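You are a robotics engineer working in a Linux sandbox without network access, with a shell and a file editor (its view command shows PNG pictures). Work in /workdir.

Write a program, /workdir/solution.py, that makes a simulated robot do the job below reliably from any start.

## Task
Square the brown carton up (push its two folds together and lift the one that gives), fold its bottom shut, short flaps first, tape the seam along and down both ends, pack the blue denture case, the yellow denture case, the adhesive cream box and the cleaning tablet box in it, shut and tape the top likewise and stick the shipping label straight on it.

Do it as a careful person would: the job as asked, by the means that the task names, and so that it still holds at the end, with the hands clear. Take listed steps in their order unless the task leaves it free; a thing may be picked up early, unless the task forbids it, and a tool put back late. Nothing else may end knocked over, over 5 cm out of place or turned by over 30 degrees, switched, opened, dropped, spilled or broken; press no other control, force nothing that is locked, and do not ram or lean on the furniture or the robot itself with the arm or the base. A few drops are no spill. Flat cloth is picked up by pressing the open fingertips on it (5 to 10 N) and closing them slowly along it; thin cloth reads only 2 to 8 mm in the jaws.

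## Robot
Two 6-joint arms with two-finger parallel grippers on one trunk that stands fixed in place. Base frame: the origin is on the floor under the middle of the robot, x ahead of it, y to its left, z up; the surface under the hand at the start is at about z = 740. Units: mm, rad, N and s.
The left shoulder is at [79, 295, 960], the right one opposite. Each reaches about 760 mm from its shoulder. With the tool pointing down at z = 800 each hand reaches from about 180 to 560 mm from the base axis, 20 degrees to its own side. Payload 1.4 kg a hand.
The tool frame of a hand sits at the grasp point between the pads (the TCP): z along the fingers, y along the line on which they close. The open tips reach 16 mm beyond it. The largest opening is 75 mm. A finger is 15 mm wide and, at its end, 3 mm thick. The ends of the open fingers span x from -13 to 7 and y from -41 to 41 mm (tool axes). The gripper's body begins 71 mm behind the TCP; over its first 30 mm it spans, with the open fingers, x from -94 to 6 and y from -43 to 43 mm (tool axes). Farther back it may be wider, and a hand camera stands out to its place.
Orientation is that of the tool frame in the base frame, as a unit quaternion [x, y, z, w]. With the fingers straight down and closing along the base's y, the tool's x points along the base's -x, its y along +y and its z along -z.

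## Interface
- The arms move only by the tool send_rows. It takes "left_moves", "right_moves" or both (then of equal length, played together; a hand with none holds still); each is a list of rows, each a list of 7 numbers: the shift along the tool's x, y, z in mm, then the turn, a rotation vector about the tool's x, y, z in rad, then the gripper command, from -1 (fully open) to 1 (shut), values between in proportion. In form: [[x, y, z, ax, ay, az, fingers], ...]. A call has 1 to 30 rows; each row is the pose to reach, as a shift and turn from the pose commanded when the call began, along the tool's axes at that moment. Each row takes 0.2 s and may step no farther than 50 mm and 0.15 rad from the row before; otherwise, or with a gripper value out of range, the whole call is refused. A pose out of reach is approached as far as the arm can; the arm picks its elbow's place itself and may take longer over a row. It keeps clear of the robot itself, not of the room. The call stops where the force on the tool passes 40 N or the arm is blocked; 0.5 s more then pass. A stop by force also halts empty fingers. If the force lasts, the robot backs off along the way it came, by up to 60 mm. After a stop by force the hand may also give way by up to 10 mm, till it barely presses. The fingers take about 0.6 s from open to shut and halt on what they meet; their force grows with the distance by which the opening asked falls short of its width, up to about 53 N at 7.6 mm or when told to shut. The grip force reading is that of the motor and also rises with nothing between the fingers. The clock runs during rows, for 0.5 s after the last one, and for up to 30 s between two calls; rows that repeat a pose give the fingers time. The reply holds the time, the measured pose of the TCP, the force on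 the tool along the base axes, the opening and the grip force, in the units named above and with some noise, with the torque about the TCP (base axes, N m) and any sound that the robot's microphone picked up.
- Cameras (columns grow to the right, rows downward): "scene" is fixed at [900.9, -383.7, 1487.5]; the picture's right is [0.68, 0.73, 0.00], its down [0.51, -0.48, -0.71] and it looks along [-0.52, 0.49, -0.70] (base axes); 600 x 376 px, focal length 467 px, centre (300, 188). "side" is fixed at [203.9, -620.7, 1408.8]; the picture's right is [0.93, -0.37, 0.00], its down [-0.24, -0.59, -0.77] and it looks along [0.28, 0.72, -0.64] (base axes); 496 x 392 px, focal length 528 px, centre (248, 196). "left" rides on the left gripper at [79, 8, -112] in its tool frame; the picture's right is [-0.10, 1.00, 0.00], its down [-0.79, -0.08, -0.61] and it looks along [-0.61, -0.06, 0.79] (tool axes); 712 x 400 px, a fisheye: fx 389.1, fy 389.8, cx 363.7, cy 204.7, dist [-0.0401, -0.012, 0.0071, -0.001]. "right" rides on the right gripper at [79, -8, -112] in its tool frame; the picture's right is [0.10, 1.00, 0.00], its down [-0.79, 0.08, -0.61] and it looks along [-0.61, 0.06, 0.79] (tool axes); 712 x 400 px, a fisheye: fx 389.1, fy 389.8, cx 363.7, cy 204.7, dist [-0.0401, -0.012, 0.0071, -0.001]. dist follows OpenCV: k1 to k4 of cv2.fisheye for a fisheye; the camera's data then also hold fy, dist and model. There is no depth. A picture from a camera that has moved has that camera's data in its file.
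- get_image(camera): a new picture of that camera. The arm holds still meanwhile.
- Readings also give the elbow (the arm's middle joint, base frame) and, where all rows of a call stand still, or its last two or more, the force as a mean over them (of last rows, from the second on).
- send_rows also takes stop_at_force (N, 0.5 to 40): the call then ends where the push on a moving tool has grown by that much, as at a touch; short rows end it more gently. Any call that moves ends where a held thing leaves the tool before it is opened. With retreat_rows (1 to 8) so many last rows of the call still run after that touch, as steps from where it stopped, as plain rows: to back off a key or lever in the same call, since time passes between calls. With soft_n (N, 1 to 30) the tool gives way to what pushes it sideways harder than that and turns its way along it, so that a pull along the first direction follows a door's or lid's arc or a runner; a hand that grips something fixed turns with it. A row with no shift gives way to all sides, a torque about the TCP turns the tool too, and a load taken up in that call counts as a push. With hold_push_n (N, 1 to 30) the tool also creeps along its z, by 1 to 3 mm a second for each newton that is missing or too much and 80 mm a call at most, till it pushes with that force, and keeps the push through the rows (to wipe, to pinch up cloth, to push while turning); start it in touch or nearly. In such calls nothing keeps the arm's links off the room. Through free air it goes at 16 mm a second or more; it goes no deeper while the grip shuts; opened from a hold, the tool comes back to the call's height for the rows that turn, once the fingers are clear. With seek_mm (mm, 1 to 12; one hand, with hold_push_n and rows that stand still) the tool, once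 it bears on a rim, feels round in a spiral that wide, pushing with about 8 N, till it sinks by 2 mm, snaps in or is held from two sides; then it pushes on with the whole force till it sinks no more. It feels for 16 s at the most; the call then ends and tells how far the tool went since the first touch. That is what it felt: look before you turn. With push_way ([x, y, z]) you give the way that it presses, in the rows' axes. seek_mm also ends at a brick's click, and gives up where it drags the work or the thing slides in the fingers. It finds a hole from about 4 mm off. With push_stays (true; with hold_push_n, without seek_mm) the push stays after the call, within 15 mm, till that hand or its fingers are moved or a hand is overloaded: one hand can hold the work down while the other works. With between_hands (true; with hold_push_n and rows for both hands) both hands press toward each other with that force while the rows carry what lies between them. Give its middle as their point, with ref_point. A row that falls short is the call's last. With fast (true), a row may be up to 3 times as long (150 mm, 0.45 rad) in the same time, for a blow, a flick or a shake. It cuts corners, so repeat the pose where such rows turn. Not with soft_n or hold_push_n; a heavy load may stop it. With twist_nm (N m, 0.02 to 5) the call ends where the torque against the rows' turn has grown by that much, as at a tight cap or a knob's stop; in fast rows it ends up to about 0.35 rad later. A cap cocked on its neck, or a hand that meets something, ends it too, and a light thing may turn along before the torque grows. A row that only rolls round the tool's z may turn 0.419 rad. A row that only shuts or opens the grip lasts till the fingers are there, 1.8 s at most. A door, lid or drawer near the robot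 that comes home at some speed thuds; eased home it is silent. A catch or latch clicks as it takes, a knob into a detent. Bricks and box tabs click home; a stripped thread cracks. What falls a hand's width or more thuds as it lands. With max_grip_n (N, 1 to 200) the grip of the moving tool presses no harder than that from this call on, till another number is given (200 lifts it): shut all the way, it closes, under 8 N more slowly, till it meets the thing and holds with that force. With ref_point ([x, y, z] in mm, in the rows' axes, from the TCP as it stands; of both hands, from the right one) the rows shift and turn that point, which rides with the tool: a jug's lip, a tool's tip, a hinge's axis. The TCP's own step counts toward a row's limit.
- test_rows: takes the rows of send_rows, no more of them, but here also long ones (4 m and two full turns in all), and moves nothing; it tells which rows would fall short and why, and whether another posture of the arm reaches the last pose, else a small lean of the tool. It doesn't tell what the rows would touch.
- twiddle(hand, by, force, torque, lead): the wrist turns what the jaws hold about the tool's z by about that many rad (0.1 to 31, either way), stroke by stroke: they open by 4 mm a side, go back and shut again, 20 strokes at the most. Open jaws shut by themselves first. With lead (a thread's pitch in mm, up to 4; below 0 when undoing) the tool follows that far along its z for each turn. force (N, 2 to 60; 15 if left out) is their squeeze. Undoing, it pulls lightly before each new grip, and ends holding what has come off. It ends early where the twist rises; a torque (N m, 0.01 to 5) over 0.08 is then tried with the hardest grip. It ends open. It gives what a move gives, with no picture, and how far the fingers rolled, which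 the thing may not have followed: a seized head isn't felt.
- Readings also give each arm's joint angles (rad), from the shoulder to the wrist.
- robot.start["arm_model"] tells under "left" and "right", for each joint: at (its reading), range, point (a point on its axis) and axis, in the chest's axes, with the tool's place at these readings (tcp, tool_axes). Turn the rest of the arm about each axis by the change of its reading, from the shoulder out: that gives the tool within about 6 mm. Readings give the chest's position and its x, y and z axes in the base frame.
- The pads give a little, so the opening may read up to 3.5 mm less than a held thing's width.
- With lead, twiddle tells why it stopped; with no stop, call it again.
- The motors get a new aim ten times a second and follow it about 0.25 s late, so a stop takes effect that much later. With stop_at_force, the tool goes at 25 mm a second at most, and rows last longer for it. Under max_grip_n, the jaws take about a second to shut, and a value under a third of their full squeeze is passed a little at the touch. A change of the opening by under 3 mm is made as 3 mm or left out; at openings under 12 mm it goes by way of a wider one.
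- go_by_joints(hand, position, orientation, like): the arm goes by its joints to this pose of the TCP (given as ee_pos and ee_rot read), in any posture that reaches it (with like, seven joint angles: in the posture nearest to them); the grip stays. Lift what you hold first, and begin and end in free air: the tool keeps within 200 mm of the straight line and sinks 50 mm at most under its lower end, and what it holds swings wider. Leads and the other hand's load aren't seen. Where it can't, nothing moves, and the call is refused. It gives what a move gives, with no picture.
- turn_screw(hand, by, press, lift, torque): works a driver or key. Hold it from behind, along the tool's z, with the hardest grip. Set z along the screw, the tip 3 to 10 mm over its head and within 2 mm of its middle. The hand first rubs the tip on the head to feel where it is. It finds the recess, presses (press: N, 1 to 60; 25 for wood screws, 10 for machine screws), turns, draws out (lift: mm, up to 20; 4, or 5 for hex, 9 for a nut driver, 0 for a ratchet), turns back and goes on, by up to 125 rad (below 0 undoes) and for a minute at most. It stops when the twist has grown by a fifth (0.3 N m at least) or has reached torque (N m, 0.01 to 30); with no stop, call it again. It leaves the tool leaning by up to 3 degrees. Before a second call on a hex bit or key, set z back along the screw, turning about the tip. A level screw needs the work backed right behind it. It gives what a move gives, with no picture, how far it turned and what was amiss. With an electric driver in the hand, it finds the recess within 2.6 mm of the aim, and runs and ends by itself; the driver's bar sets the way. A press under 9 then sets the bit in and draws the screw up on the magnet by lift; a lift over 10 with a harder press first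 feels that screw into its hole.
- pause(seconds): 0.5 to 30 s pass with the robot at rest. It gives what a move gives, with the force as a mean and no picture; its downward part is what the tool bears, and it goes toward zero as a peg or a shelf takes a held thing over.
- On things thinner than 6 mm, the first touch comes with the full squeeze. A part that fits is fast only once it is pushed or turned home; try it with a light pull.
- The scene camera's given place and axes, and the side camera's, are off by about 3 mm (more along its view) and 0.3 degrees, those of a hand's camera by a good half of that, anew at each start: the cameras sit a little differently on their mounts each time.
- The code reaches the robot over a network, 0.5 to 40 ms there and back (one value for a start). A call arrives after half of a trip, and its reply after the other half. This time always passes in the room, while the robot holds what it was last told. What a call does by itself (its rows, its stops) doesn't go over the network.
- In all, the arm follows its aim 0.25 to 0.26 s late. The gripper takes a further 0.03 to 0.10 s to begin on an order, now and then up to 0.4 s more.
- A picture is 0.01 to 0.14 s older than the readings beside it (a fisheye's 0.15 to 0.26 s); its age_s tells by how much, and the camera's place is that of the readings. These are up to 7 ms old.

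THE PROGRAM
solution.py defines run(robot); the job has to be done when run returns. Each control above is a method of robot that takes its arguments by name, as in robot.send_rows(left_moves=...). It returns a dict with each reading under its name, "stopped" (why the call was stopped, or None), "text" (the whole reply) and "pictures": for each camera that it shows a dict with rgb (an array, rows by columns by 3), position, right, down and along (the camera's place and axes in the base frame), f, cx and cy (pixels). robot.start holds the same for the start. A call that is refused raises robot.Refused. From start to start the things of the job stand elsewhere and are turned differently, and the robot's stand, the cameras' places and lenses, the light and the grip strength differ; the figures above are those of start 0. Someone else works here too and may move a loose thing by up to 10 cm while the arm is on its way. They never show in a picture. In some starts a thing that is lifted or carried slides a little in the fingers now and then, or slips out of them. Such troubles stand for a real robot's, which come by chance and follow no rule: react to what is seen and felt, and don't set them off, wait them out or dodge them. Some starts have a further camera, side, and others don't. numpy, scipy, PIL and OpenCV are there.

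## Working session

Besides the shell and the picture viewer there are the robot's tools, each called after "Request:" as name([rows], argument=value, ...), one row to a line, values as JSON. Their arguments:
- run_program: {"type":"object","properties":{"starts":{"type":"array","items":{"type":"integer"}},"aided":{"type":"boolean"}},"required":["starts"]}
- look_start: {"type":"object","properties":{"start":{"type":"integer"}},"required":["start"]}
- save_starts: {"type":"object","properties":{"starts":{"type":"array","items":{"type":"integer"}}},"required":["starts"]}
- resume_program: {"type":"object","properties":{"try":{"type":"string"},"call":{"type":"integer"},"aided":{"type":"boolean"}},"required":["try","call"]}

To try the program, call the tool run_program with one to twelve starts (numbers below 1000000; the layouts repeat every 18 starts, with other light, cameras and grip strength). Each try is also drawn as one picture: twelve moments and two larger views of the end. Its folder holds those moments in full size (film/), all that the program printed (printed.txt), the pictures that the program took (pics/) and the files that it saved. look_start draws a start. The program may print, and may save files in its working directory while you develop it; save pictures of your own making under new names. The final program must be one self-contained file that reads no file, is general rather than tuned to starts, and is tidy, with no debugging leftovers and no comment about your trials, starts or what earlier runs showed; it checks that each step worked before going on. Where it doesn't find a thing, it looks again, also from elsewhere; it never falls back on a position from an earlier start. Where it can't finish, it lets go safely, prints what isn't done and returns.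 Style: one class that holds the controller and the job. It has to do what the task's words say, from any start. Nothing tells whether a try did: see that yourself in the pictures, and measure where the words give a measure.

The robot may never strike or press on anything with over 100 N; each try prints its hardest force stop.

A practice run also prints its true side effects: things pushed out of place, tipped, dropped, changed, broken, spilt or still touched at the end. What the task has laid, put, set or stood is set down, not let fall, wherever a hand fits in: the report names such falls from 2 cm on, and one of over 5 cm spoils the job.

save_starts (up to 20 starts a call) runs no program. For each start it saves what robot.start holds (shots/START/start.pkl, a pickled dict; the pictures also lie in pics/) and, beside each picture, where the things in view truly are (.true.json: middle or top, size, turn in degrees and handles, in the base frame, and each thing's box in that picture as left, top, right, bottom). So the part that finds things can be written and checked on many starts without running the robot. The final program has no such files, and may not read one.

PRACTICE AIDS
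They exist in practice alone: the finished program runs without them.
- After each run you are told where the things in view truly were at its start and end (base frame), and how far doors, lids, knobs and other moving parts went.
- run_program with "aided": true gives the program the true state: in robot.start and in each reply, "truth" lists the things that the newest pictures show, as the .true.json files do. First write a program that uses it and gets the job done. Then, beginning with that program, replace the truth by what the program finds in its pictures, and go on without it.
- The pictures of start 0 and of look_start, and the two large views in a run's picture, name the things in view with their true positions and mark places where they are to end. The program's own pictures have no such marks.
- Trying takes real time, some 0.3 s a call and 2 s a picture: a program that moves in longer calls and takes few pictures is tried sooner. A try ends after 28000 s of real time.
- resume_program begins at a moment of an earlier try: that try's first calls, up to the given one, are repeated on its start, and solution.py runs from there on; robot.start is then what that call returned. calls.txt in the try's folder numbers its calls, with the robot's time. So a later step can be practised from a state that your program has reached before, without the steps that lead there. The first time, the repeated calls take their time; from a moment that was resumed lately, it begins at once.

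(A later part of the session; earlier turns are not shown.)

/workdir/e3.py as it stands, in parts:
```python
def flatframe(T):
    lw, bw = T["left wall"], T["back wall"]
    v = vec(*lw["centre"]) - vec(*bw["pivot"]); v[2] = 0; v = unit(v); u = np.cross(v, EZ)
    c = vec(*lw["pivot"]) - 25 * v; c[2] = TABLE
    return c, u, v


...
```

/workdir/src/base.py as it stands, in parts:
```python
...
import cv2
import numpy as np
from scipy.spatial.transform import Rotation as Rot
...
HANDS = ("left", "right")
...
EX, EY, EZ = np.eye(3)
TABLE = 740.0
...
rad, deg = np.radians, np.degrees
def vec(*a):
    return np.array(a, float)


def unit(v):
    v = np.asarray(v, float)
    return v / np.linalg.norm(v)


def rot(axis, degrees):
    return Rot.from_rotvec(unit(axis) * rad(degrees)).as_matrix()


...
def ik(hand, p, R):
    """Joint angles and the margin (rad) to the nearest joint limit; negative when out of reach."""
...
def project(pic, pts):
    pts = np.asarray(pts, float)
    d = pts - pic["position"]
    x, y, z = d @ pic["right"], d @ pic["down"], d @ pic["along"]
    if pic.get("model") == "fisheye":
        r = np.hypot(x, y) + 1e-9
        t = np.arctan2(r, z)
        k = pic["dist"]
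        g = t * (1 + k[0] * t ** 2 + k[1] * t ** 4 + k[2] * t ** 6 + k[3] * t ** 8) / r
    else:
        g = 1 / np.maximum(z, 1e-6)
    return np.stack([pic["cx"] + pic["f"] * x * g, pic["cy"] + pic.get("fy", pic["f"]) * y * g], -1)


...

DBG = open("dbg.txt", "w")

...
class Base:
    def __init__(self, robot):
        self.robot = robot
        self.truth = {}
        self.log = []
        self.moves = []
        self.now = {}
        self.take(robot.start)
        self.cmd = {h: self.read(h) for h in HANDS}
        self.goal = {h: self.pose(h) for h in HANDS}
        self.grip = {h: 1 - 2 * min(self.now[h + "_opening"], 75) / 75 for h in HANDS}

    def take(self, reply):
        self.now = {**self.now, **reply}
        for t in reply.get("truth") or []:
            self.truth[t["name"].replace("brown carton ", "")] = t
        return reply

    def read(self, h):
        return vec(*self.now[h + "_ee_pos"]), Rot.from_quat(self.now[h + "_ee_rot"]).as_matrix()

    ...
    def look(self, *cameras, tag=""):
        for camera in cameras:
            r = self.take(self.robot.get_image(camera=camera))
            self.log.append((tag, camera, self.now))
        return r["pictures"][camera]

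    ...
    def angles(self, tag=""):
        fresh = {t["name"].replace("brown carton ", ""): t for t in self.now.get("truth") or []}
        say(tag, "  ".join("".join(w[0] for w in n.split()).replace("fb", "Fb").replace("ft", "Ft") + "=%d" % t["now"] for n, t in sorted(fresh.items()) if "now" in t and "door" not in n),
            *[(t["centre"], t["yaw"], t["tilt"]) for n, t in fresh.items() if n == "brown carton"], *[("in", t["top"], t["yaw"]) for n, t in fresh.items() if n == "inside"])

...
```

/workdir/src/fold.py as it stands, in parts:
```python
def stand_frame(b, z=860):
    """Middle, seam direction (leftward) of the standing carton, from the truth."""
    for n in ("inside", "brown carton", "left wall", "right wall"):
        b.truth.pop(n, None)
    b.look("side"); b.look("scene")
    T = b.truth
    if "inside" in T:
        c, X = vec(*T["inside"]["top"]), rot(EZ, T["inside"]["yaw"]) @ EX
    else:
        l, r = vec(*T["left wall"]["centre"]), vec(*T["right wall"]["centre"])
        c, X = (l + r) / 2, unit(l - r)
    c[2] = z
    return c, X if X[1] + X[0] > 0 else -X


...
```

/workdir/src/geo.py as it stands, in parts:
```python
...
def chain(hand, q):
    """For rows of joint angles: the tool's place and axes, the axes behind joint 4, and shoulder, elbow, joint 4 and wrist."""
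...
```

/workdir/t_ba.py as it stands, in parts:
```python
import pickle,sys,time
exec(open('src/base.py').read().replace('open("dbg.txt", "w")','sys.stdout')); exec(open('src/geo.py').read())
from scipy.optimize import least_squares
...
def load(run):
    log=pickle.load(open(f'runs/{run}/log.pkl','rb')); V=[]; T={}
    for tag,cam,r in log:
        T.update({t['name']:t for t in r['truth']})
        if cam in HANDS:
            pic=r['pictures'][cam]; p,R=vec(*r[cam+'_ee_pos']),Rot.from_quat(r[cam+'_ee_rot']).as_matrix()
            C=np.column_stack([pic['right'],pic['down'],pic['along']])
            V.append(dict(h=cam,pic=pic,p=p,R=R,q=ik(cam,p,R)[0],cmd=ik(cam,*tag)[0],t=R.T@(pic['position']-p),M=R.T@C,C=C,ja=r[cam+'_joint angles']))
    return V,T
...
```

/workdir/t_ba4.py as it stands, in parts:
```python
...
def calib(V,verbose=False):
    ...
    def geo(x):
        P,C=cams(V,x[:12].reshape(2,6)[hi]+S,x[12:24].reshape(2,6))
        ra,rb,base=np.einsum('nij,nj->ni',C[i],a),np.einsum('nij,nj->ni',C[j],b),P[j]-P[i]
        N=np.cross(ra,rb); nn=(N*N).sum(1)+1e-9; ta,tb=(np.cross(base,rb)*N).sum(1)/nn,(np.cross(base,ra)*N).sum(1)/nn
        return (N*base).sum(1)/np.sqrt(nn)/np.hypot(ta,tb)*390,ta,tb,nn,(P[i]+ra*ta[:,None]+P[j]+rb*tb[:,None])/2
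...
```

```bash
cd /workdir && cat > src/see.py <<'E'


def sag(q):
    """How far the wrist gives under the hand's weight, for rows of joint angles."""
    lean, swing = q[:, 1:4].sum(1), q[:, 4] - np.pi / 2
    give = np.zeros_like(q)
    give[:, 3], give[:, 4] = np.sin(lean) * (0.95 + 0.62 * np.cos(swing)), 0.62 * np.sin(swing) * np.cos(lean)
    return rad(0.6) * give


def to_pixels(view, points):
    d = (points - view["eye"]) @ view["axes"]
    r = np.hypot(d[..., 0], d[..., 1]) + 1e-9
    if view["dist"] is None:
        scale = 1 / np.maximum(d[..., 2], 1e-6)
    else:
        t = np.minimum(np.arctan2(r, d[..., 2]), 1.5)
        scale = t * np.polyval([*view["dist"][::-1], 1], t * t) / r
    return view["centre"] + view["focal"] * d[..., :2] * scale[..., None]


def to_rays(view, pixels):
    d = (pixels - view["centre"]) / view["focal"]
    r = np.linalg.norm(d, axis=-1, keepdims=True) + 1e-9
    t = np.arctan(r) if view["dist"] is None else r
    for _ in range(0 if view["dist"] is None else 6):
        t = r / np.polyval([*view["dist"][::-1], 1], t * t)
    return np.concatenate([d / r * np.sin(t), np.cos(t)], -1) @ view["axes"].T


def to_level(view, pixels, z):
    d = to_rays(view, pixels)
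    return view["eye"] + d * (z - view["eye"][2]) / np.minimum(d[..., 2:], -1e-3)


def sample(image, pixels, outside=0.0):
    return ndimage.map_coordinates(image, [pixels[..., 1], pixels[..., 0]], order=1, cval=outside)


def entry(eye, rays, box):
    """How far along each ray the box begins; infinite where the ray misses it."""
    middle, axes, half = box
    o, d = (eye - middle) @ axes, rays @ axes + 1e-12
    a, b = (-half - o) / d, (half - o) / d
    near, far = np.minimum(a, b).max(-1), np.maximum(a, b).min(-1)
    return np.where((near < far) & (near > 0), near, np.inf)


def depth(eye, rays, boxes):
    return np.min([np.full(rays.shape[:-1], np.inf)] + [entry(eye, rays, box) for box in boxes], 0)


def edge_points(boxes, spacing):
    """Points along the boxes' edges: the box's number, the place in it and the edge's direction."""
    out = []
    for i, (_, _, half) in enumerate(boxes):
        for k in np.flatnonzero(half > spacing):
            n = int(2 * half[k] / spacing)
            for signs in ((0, 1, 1), (0, 1, -1), (0, -1, 1), (0, -1, -1)):
                places = np.roll(signs, k) * half + np.outer(np.linspace(-1, 1, n + 2)[1:-1], np.eye(3)[k] * half[k])
                out.append(np.column_stack([np.full(n, i), places, np.tile(np.eye(3)[k], (n, 1))]))
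    return np.vstack(out)


def placed(boxes, marks):
    i = marks[:, 0].astype(int)
    return np.array([b[0] for b in boxes])[i] + np.einsum("nij,nj->ni", np.array([b[1] for b in boxes])[i], marks[:, 1:4])


def outline(view, colour, boxes, reach, spacing=6, blockers=()):
    """Points on the boxes' outline, with the pixel at which the colour ends near each and the outward direction there."""
    marks = edge_points(boxes, spacing)
    points = placed(boxes, marks)
    px = to_pixels(view, points)
    t = to_pixels(view, placed(boxes, marks[:, :4] + np.pad(marks[:, 4:], ((0, 0), (1, 0))))) - px
    n = t[:, ::-1] * (1, -1) / (np.linalg.norm(t, axis=1, keepdims=True) + 1e-9)
    hit = [np.isfinite(depth(view["eye"], to_rays(view, px + n * s), boxes)) for s in (-0.2, 0.2, -3, 3)]
    n *= np.where(hit[0], 1, -1)[:, None]
    ok = (hit[0] != hit[1]) & (hit[2] == hit[0]) & (hit[3] == hit[1]) & (sample(view["open"], px) > 0.99)
    ok &= depth(view["eye"], to_rays(view, px), blockers) > np.linalg.norm(points - view["eye"], axis=1) - 3
    marks, px, n = marks[ok], px[ok], n[ok]
    steps = np.arange(-reach - 3, reach + 3.1, 0.5)
    line = px[:, None] + steps[:, None] * n[:, None]
    mask, level = tint(view, colour)
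    inside, value = sample(mask, line), sample(level, line)
    fall = (value[:, 4:-8] - value[:, 8:-4]) * (inside[:, :-12] > 0.5) * (inside[:, 12:] < 0.5) * (sample(view["open"], line)[:, 12:] > 0.99)
    fall = np.pad(fall, ((0, 0), (1, 1)))
    k, rows = np.clip((fall / (1 + (np.linspace(-1, 1, fall.shape[1])) ** 2)).argmax(1), 1, fall.shape[1] - 2), np.arange(len(px))
    a, b, c = fall[rows, k - 1], fall[rows, k], fall[rows, k + 1]
    shift = -reach + 0.5 * (k - 1 + np.clip(0.5 * (a - c) / np.minimum(a - 2 * b + c, -1e-6), -1, 1))
    found = b > 3
    return marks[found], (px + n * shift[:, None])[found], n[found], len(px)


def tint(view, colour):
    """Where the picture has that colour, and a level that falls at its rim."""
    if colour not in view:
        r, g, b = np.moveaxis(cv2.GaussianBlur(view["rgb"].astype(np.float32), (0, 0), 0.7) / view["cast"], -1, 0)
        top = np.maximum(np.maximum(r, g), b) + 4
        hue = deg(np.arctan2(np.sqrt(3) * (g - b), 2 * r - g - b))
        full = 1 - (np.minimum(np.minimum(r, g), b) + 4) / top
        low, high, least, most, bright, weights = COLOURS[colour]
        mask = ((hue - low) % 360 < high - low) & (full > least) & (full < most) & (top > bright) & (view["open"] > 0)
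        view[colour] = mask.astype(np.float32), weights[0] * r + weights[1] * g + weights[2] * b
    return view[colour]


COLOURS = {"brown": (22, 48, 0.22, 0.68, 35, (1, 0, -1))}


def misses(view, boxes, found):
    marks, px, n = found[:3]
    return ((to_pixels(view, placed(boxes, marks)) - px) * n).sum(1)


def improve(residual, x):
    """One Gauss-Newton step."""
    r = residual(x)
    J = np.column_stack([(residual(x + 1e-4 * e) - r) * 1e4 for e in np.eye(len(x))])
    return x - np.linalg.lstsq(J, r, rcond=None)[0]


def flat_carton(x):
    """The panels of the flat carton; x: its middle and yaw."""
    G = rot(EZ, x[2])
    parts = [(70, 1.8, 0, 118, 95), (-70, 10.9, 0, 118, 95), (95, 8, -2, 48, 70), (95, 8, -2, 114.5, 64), (-95, 4, -2, 48, 70), (-95, 4, -2, 114.5, 64)]
    return [(vec(x[0], x[1], TABLE + z) + G[:, 1] * v, G @ rot(EX, tilt), vec(a, b, 1.75)) for v, z, tilt, a, b in parts]


def matches(views):
    """Pairs of rays, in their cameras' axes, that seem to show the same spot."""
    sift, seen, rows = cv2.SIFT_create(1200, contrastThreshold=0.02), [], []
    for i, view in enumerate(views):
        keys, d = sift.detectAndCompute(cv2.cvtColor(view["rgb"], cv2.COLOR_RGB2GRAY), view["open"].astype(np.uint8))
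        d, rays = np.sqrt(d / d.sum(1, keepdims=True)), to_rays(view, np.array([k.pt for k in keys]) - 0.25) @ view["axes"]
        for j, (e, others) in enumerate(seen):
            S = d @ e.T
            best, two = S.argmax(1), np.partition(S, -2, 1)[:, -2:]
            ok = (S.argmax(0)[best] == np.arange(len(d))) & (1 - two[:, 1] < 0.64 * (1 - two[:, 0]))
            rows.append(np.column_stack([np.full((ok.sum(), 3), (i, j, ok.sum())), rays[ok], others[best[ok]]]))
        seen.append((d, rays))
    return np.vstack(rows)


def aim(views, errors):
    """Gives the hand views their true places; errors: for each hand six joint offsets and the camera's shift and turn."""
    for hand, e in zip(HANDS, errors):
        own = [v for v in views if v["hand"] == hand]
        if own:
            q = np.array([v["q"] for v in own])
            turn = Rot.from_rotvec(rad(e[9:])).as_matrix()
            for v, p, R in zip(own, *chain(hand, q + rad(e[:6]) + sag(q))[:2]):
                v["eye"], v["axes"] = p + R @ (v["mount"][0] + e[6:9]), R @ turn @ v["mount"][1]


def crossing(views, pairs):
    """By how many pixels the paired rays miss each other, and whether they meet at a likely place."""
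    eye, axes = np.array([v["eye"] for v in views]), np.array([v["axes"] for v in views])
    i, j = pairs[:, :2].T.astype(int)
    a, b, base = np.einsum("nij,nj->ni", axes[i], pairs[:, 3:6]), np.einsum("nij,nj->ni", axes[j], pairs[:, 6:]), eye[j] - eye[i]
    n = np.cross(a, b)
    size = (n * n).sum(1) + 1e-9
    far = np.array([(np.cross(base, d) * n).sum(1) / size for d in (b, a)])
    return 390 * (n * base).sum(1) / np.sqrt(size) / (np.hypot(*far) + 1e-9), (far > 80).all(0) & (far < 1200).all(0) & (size > 0.01)


def calibrate(views, locate):
    """The arms' errors and the flat carton's pose that fit the hand pictures best."""
    pairs = matches(views)
    usual, spread = np.tile([0, 0.3, 0, 1.5] + [0] * 8, 2), np.tile([1.2, 0.6, 0.6, 2.2, 1.5, 1.5] + [1.7] * 3 + [0.17] * 3, 2)
    x = np.r_[usual, 0, 0, 0]
    for step, scale in enumerate((25, 15, 9, 5, 3, 2, 4, 3, 2, 1.2, 1, 1)):
        aim(views, x[:24].reshape(2, 12))
        if step == 6:
            x[24:] = locate(views)
        miss, likely = crossing(views, pairs)
        weight = likely / (1 + (miss / scale) ** 2) / np.sqrt(1 + pairs[:, 2] / 15)
        found = [(v, outline(v, "brown", flat_carton(x[24:]), round(4 * scale), 10)) for v in views] if step >= 6 else []
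        trust = [0.6 / (1 + (misses(v, flat_carton(x[24:]), f) / scale / 1.5) ** 2) for v, f in found]

        def residual(y):
            aim(views, y[:24].reshape(2, 12))
            boxes = flat_carton(y[24:])
            parts = [crossing(views, pairs)[0] * weight] + [misses(v, boxes, f) * w for (v, f), w in zip(found, trust)]
            return np.r_[np.concatenate(parts) / scale, (y[:24] - usual) / spread]
        x = improve(residual, x)
    aim(views, x[:24].reshape(2, 12))
    return x[:24].reshape(2, 12), x[24:], np.concatenate([misses(v, flat_carton(x[24:]), f) for v, f in found])


def make_view(picture, hand=None, pose=None, opening=0):
    rgb = np.asarray(picture["rgb"])
    view = dict(rgb=rgb, hand=hand, eye=vec(*picture["position"]), axes=np.column_stack([picture[k] for k in ("right", "down", "along")]),
                focal=vec(picture["f"], picture.get("fy", picture["f"])), centre=vec(picture["cx"], picture["cy"]), dist=picture.get("dist"),
                open=np.ones(rgb.shape[:2], np.float32), cast=np.ones(3, np.float32))
    if hand:
        p, R = pose
        view.update(q=ik(hand, p, R)[0], mount=(R.T @ (view["eye"] - p), R.T @ view["axes"]))
        for side in (-1, 1):
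            for part in ([(x, side * (opening / 2 + y), z) for x, z, thick in FINGER_RIM for y in (-1, thick)], [(x, y, z) for x in (-97, 8) for y in np.linspace(-50, 50, 9) for z in (-60, -88)]):
                hull = cv2.convexHull(to_pixels(view, p + np.array(part) @ R.T).astype(np.int32))
                cv2.fillConvexPoly(view["open"], hull, 0)
        view["open"] = cv2.erode(view["open"], np.ones((13, 13)))
    return view


FINGER_RIM = [(7, 16, 3), (-5, 16, 3), (7, -5, 8), (7, -28, 17), (7, -45, 29), (7, -62, 29), (-55, -42, 28), (-97, -56, 28)]
E
sed -i 's/^import numpy as np$/import numpy as np\nfrom scipy import ndimage/' src/base.py
cat > dev.py <<'E'
import pickle,sys,time
exec(open('src/base.py').read().replace('open("dbg.txt", "w")','sys.stdout'))
for f in ('geo','see'): exec(open(f'src/{f}.py').read())
def load(run):
    log=pickle.load(open(f'runs/{run}/log.pkl','rb')); V=[]; T={}
    for tag,cam,r in log:
        T.update({t['name'].replace('brown carton ',''):t for t in r.get('truth') or []})
        if cam in HANDS:
            V.append(make_view(r['pictures'][cam],cam,(vec(*r[cam+'_ee_pos']),Rot.from_quat(r[cam+'_ee_rot']).as_matrix()),r[cam+'_opening']))
    return V,T
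def flat_truth(T):
    l,b=vec(*T['left wall']['centre']),vec(*T['back wall']['centre']); v=unit((l-vec(*T['back wall']['pivot']))*(1,1,0))
    c=(l-95*v+b+70*v)/2
    return vec(c[0],c[1],deg(np.arctan2(-v[0],v[1])))
def draw(v,boxes,found=None,scale=1):
    im=cv2.resize((v['rgb']*(0.5+0.5*v['open'][...,None])).astype(np.uint8)[...,::-1],None,fx=scale,fy=scale,interpolation=cv2.INTER_CUBIC)
    P=lambda a:tuple(int(round((k+.5)*scale-.5)) for k in np.clip(a,-1e4,1e4))
    if boxes:
      for a in to_pixels(v,placed(boxes,edge_points(boxes,4) if found is None else found[0])): cv2.circle(im,P(a),1,(0,0,255),-1)
    if found is not None:
        for a in found[1]: cv2.circle(im,P(a),1,(0,255,0),-1)
    return im
def sheet(ims,cols,path='v/m.png',scale=1):
    h,w=max(i.shape[0] for i in ims),max(i.shape[1] for i in ims); out=np.zeros((h*-(-len(ims)//cols),w*cols,3),np.uint8)
    for k,i in enumerate(ims): out[k//cols*h:k//cols*h+i.shape[0],k%cols*w:k%cols*w+i.shape[1]]=i
    cv2.imwrite(path,cv2.resize(out,None,fx=scale,fy=scale,interpolation=cv2.INTER_AREA))
E
cat > t_ba5.py <<'E'
from dev import *
def tops(V,T):
    pr=matches(V); m,ok=crossing(V,pr); pr=pr[ok&(abs(m)<1)]
    eye, axes = np.array([v["eye"] for v in V]), np.array([v["axes"] for v in V]); i, j = pr[:, :2].T.astype(int)
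    a, b, base = np.einsum("nij,nj->ni", axes[i], pr[:, 3:6]), np.einsum("nij,nj->ni", axes[j], pr[:, 6:]), eye[j] - eye[i]
    n=np.cross(a,b); s=(n*n).sum(1); X=(eye[i]+a*((np.cross(base,b)*n).sum(1)/s)[:,None])[s>.08]; out=[]
    for nme in('blue denture case','yellow denture case','cleaning tablet box','adhesive cream box','shipping label'):
        t_=T[nme]; L=(X-t_['centre'])@rot(EZ,t_['yaw']); ok=(abs(L[:,:2])<vec(*t_['size'][:2])/2-5).all(1)&(abs(L[:,2]-t_['size'][2]/2)<12)
        out.append(np.median(L[ok,2])-t_['size'][2]/2 if ok.sum()>3 else np.nan)
    return np.round(out,1)
rng=np.random.default_rng(0)
for run in sys.argv[1:]:
    A,T=load(run); ref=None; ct=flat_truth(T)
    for size in(22,8,8,8,6):
        V=[A[k] for k in np.r_[rng.permutation(22)[:size],22+rng.permutation(22)[:size]]]; t=time.time()
        e,c,m=calibrate(V,lambda V:ct+(5,-5,1)); t=time.time()-t
        tcp=np.vstack([chain(h,np.array([v['q'] for v in A if v['hand']==h])+rad(e[k,:6]))[0] for k,h in enumerate(HANDS)])
        if ref is None:
            ref=tcp; print(e.round(2).tolist())
            sheet([draw(v,flat_carton(c),outline(v,'brown',flat_carton(c),4)) for v in V[::8]],2)
        print(run,size,'%.0fs'%t,len(m),'%.2f %.2f'%(np.median(abs(m)),np.median(m)),'carton',(c-ct).round(1),'tcp rms',np.sqrt(((tcp-ref)**2).mean(0)).round(1),'tops',tops(V,T))
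E
timeout 570 python3 t_ba5.py 034_start0 034_start9 034_start5
```

```text
[[0.51, 0.16, -0.38, 1.95, 2.28, -2.09, 0.68, 1.33, 0.08, -0.31, -0.03, -0.0], [-0.95, 0.87, -0.62, 2.53, -1.46, 0.6, -1.85, -1.56, 0.8, 0.29, -0.02, 0.03]]
034_start0 22 22s 3016 0.94 -0.01 carton [-6.   3.1 -0.1] tcp rms [0. 0. 0.] tops [-3.  -3.2 -2.4 -3.  -0.7]
034_start0 8 5s 1027 0.74 0.14 carton [-5.7  0.7  0.1] tcp rms [1.2 0.9 0.8] tops [-1.9 -0.9  0.1  nan  nan]
034_start0 8 7s 1045 0.67 0.13 carton [-6.8  0.2 -0.3] tcp rms [1.1 1.7 1.1] tops [ 0.2 -1.2  0.3  nan  nan]
034_start0 8 6s 1120 0.56 0.03 carton [-6.9  0.8 -0.1] tcp rms [1.1 1.7 0.9] tops [-3.1 -2.6 -2.4  nan  0.6]
034_start0 6 4s 807 0.66 0.08 carton [-7.1  4.7 -0.4] tcp rms [0.9 0.6 0.8] tops [-5.9 -3.8 -6.3  nan  nan]
[[-2.48, 0.45, -0.35, 2.13, 0.12, -0.84, -1.61, 2.32, 1.27, -0.16, 0.1, -0.04], [1.66, 0.09, -0.44, -2.42, 0.3, -2.47, -1.56, -0.21, 5.36, 0.1, 0.17, -0.03]]
034_start9 22 25s 2973 1.05 0.26 carton [ 1.4 14.   2.1] tcp rms [0. 0. 0.] tops [-5.2 -3.1 -3.8  0.   0.5]
034_start9 8 5s 1042 0.64 0.10 carton [ 0.9 12.1  1.8] tcp rms [0.8 2.2 0.5] tops [-6.3 -1.1 -0.4  nan  nan]
034_start9 8 5s 1007 0.65 0.04 carton [ 1.5 15.   2.1] tcp rms [0.7 0.6 0.8] tops [-4.3 -4.  -8.1  nan  nan]
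034_start9 8 5s 1057 0.97 0.03 carton [ 1.2 14.1  2.1] tcp rms [0.9 0.8 1.3] tops [-0.4 -2.4  nan  nan  nan]
034_start9 6 3s 906 0.71 0.16 carton [-1.  15.2  2.1] tcp rms [1.3 0.7 0.4] tops [-3.9 -0.8 -0.7  nan  0.8]
[[-1.34, 0.41, -0.01, 3.48, -0.38, 0.36, 0.31, -0.83, 1.52, -0.24, -0.13, 0.02], [-0.1, 0.88, -0.9, 2.67, -0.33, 0.46, -3.11, -0.6, 1.51, 0.07, 0.03, 0.02]]
034_start5 22 22s 2892 1.16 0.05 carton [-10.9   4.3   0.1] tcp rms [0. 0. 0.] tops [-3.7 -4.1 -4.5 -1.3 -1.4]
034_start5 8 5s 1134 0.93 0.04 carton [-12.    6.3   0.6] tcp rms [1.1 1.2 0.9] tops [-3.  -3.8 -4.8 -2.1  0. ]
034_start5 8 5s 1052 1.20 -0.20 carton [-10.3   5.2   0.3] tcp rms [0.8 0.3 0.8] tops [-2.4 -0.5 -1.5  0.5  nan]
034_start5 8 5s 1123 0.88 -0.01 carton [-13.    5.4   0.6] tcp rms [1.6 0.9 0.9] tops [-4.8 -1.5 -0.6 -0.4  1.7]
034_start5 6 4s 778 0.95 -0.12 carton [-10.9   5.6   0.3] tcp rms [0.5 0.6 0.8] tops [-2.3 -0.7 -7.5  nan -0.6]
```

View /workdir/v/m.png

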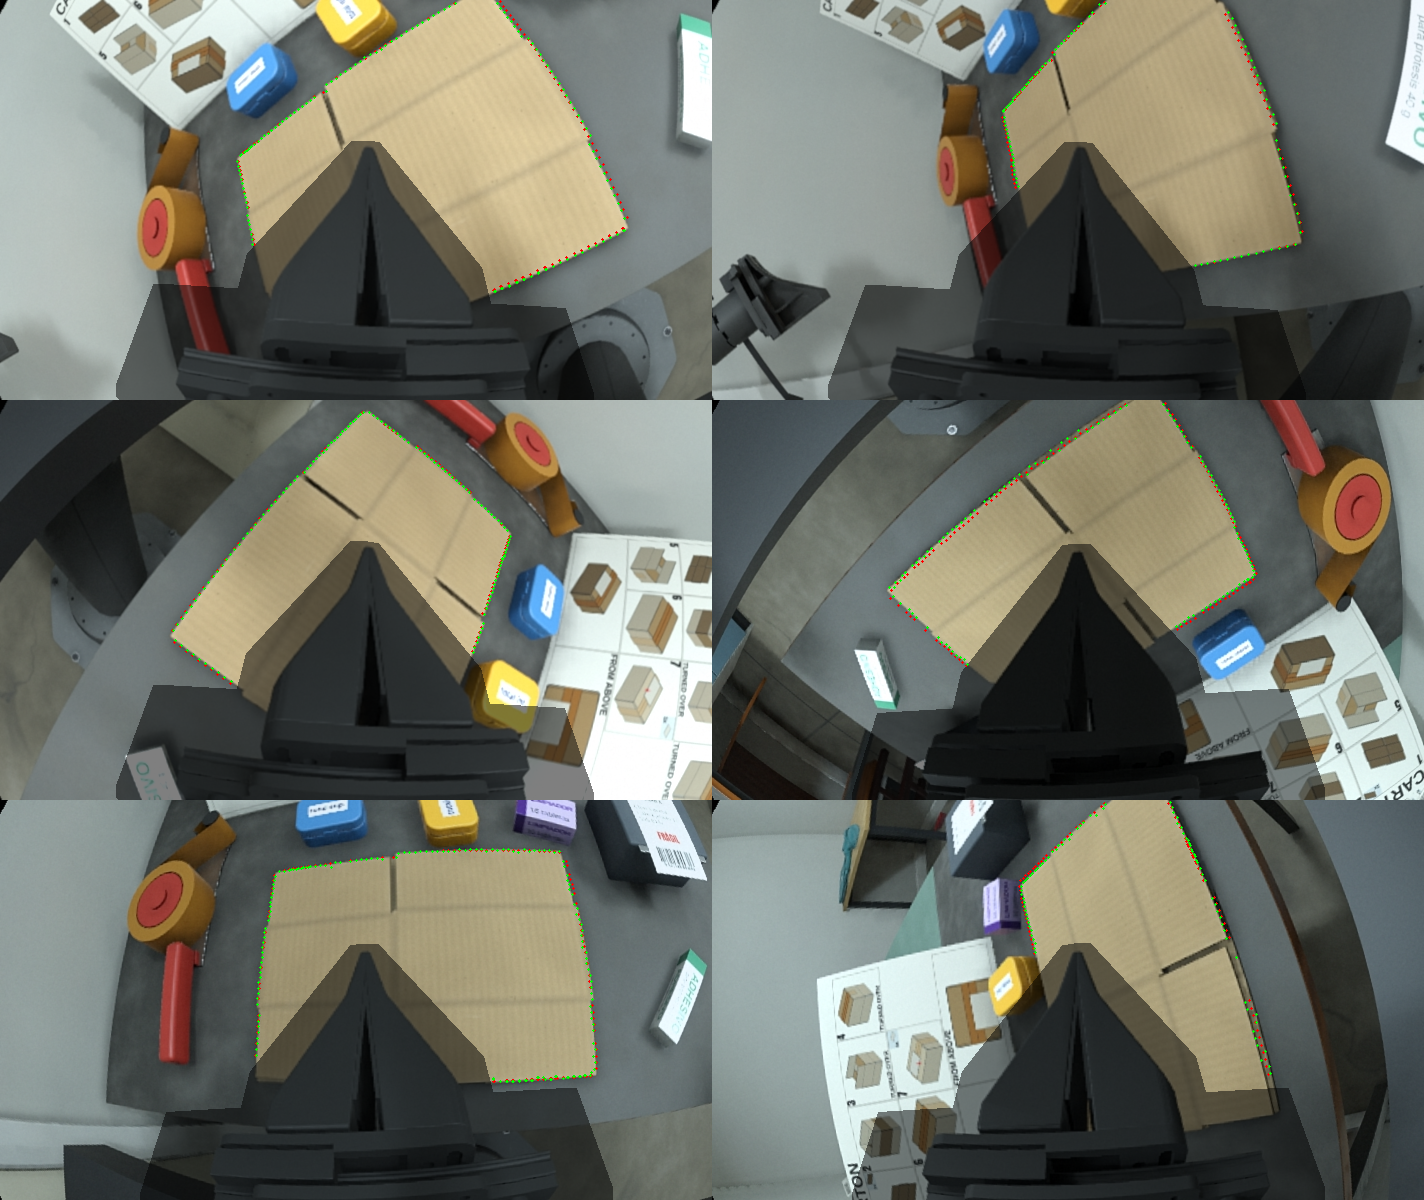

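```bash
cd /workdir; ls; wc -l src/*
```

```text
__pycache__
b.sh
cal.pkl
d.sh
dbg.txt
dev.py
e1.py
e10.py
e11.py
e12.py
e13.py
e14.py
e2.py
e3.py
e4.py
e5.py
e6.py
e7.py
e8.py
e9.py
f1.py
f2.py
fake.py
kin.py
lay.py
mont.py
okbad.pkl
pics
plot.py
runs
shots
solution.py
src
start0
t_arm.py
t_ba.py
t_ba2.py
t_ba3.py
t_ba4.py
t_ba5.py
t_body.py
t_body2.py
t_body3.py
t_cal.py
t_cal2.py
t_cam.py
t_grip.py
t_gun.py
t_ik.py
t_kp.py
t_reach.py
t_rect.py
t_tape.py
t_turn.py
t_x.py
v
  293 src/base.py
  104 src/flaps.py
   80 src/fold.py
   83 src/geo.py
   44 src/gun.py
  207 src/see.py
   63 src/sq.py
    3 src/t5.py
  146 src/turn.py
 1023 total
```

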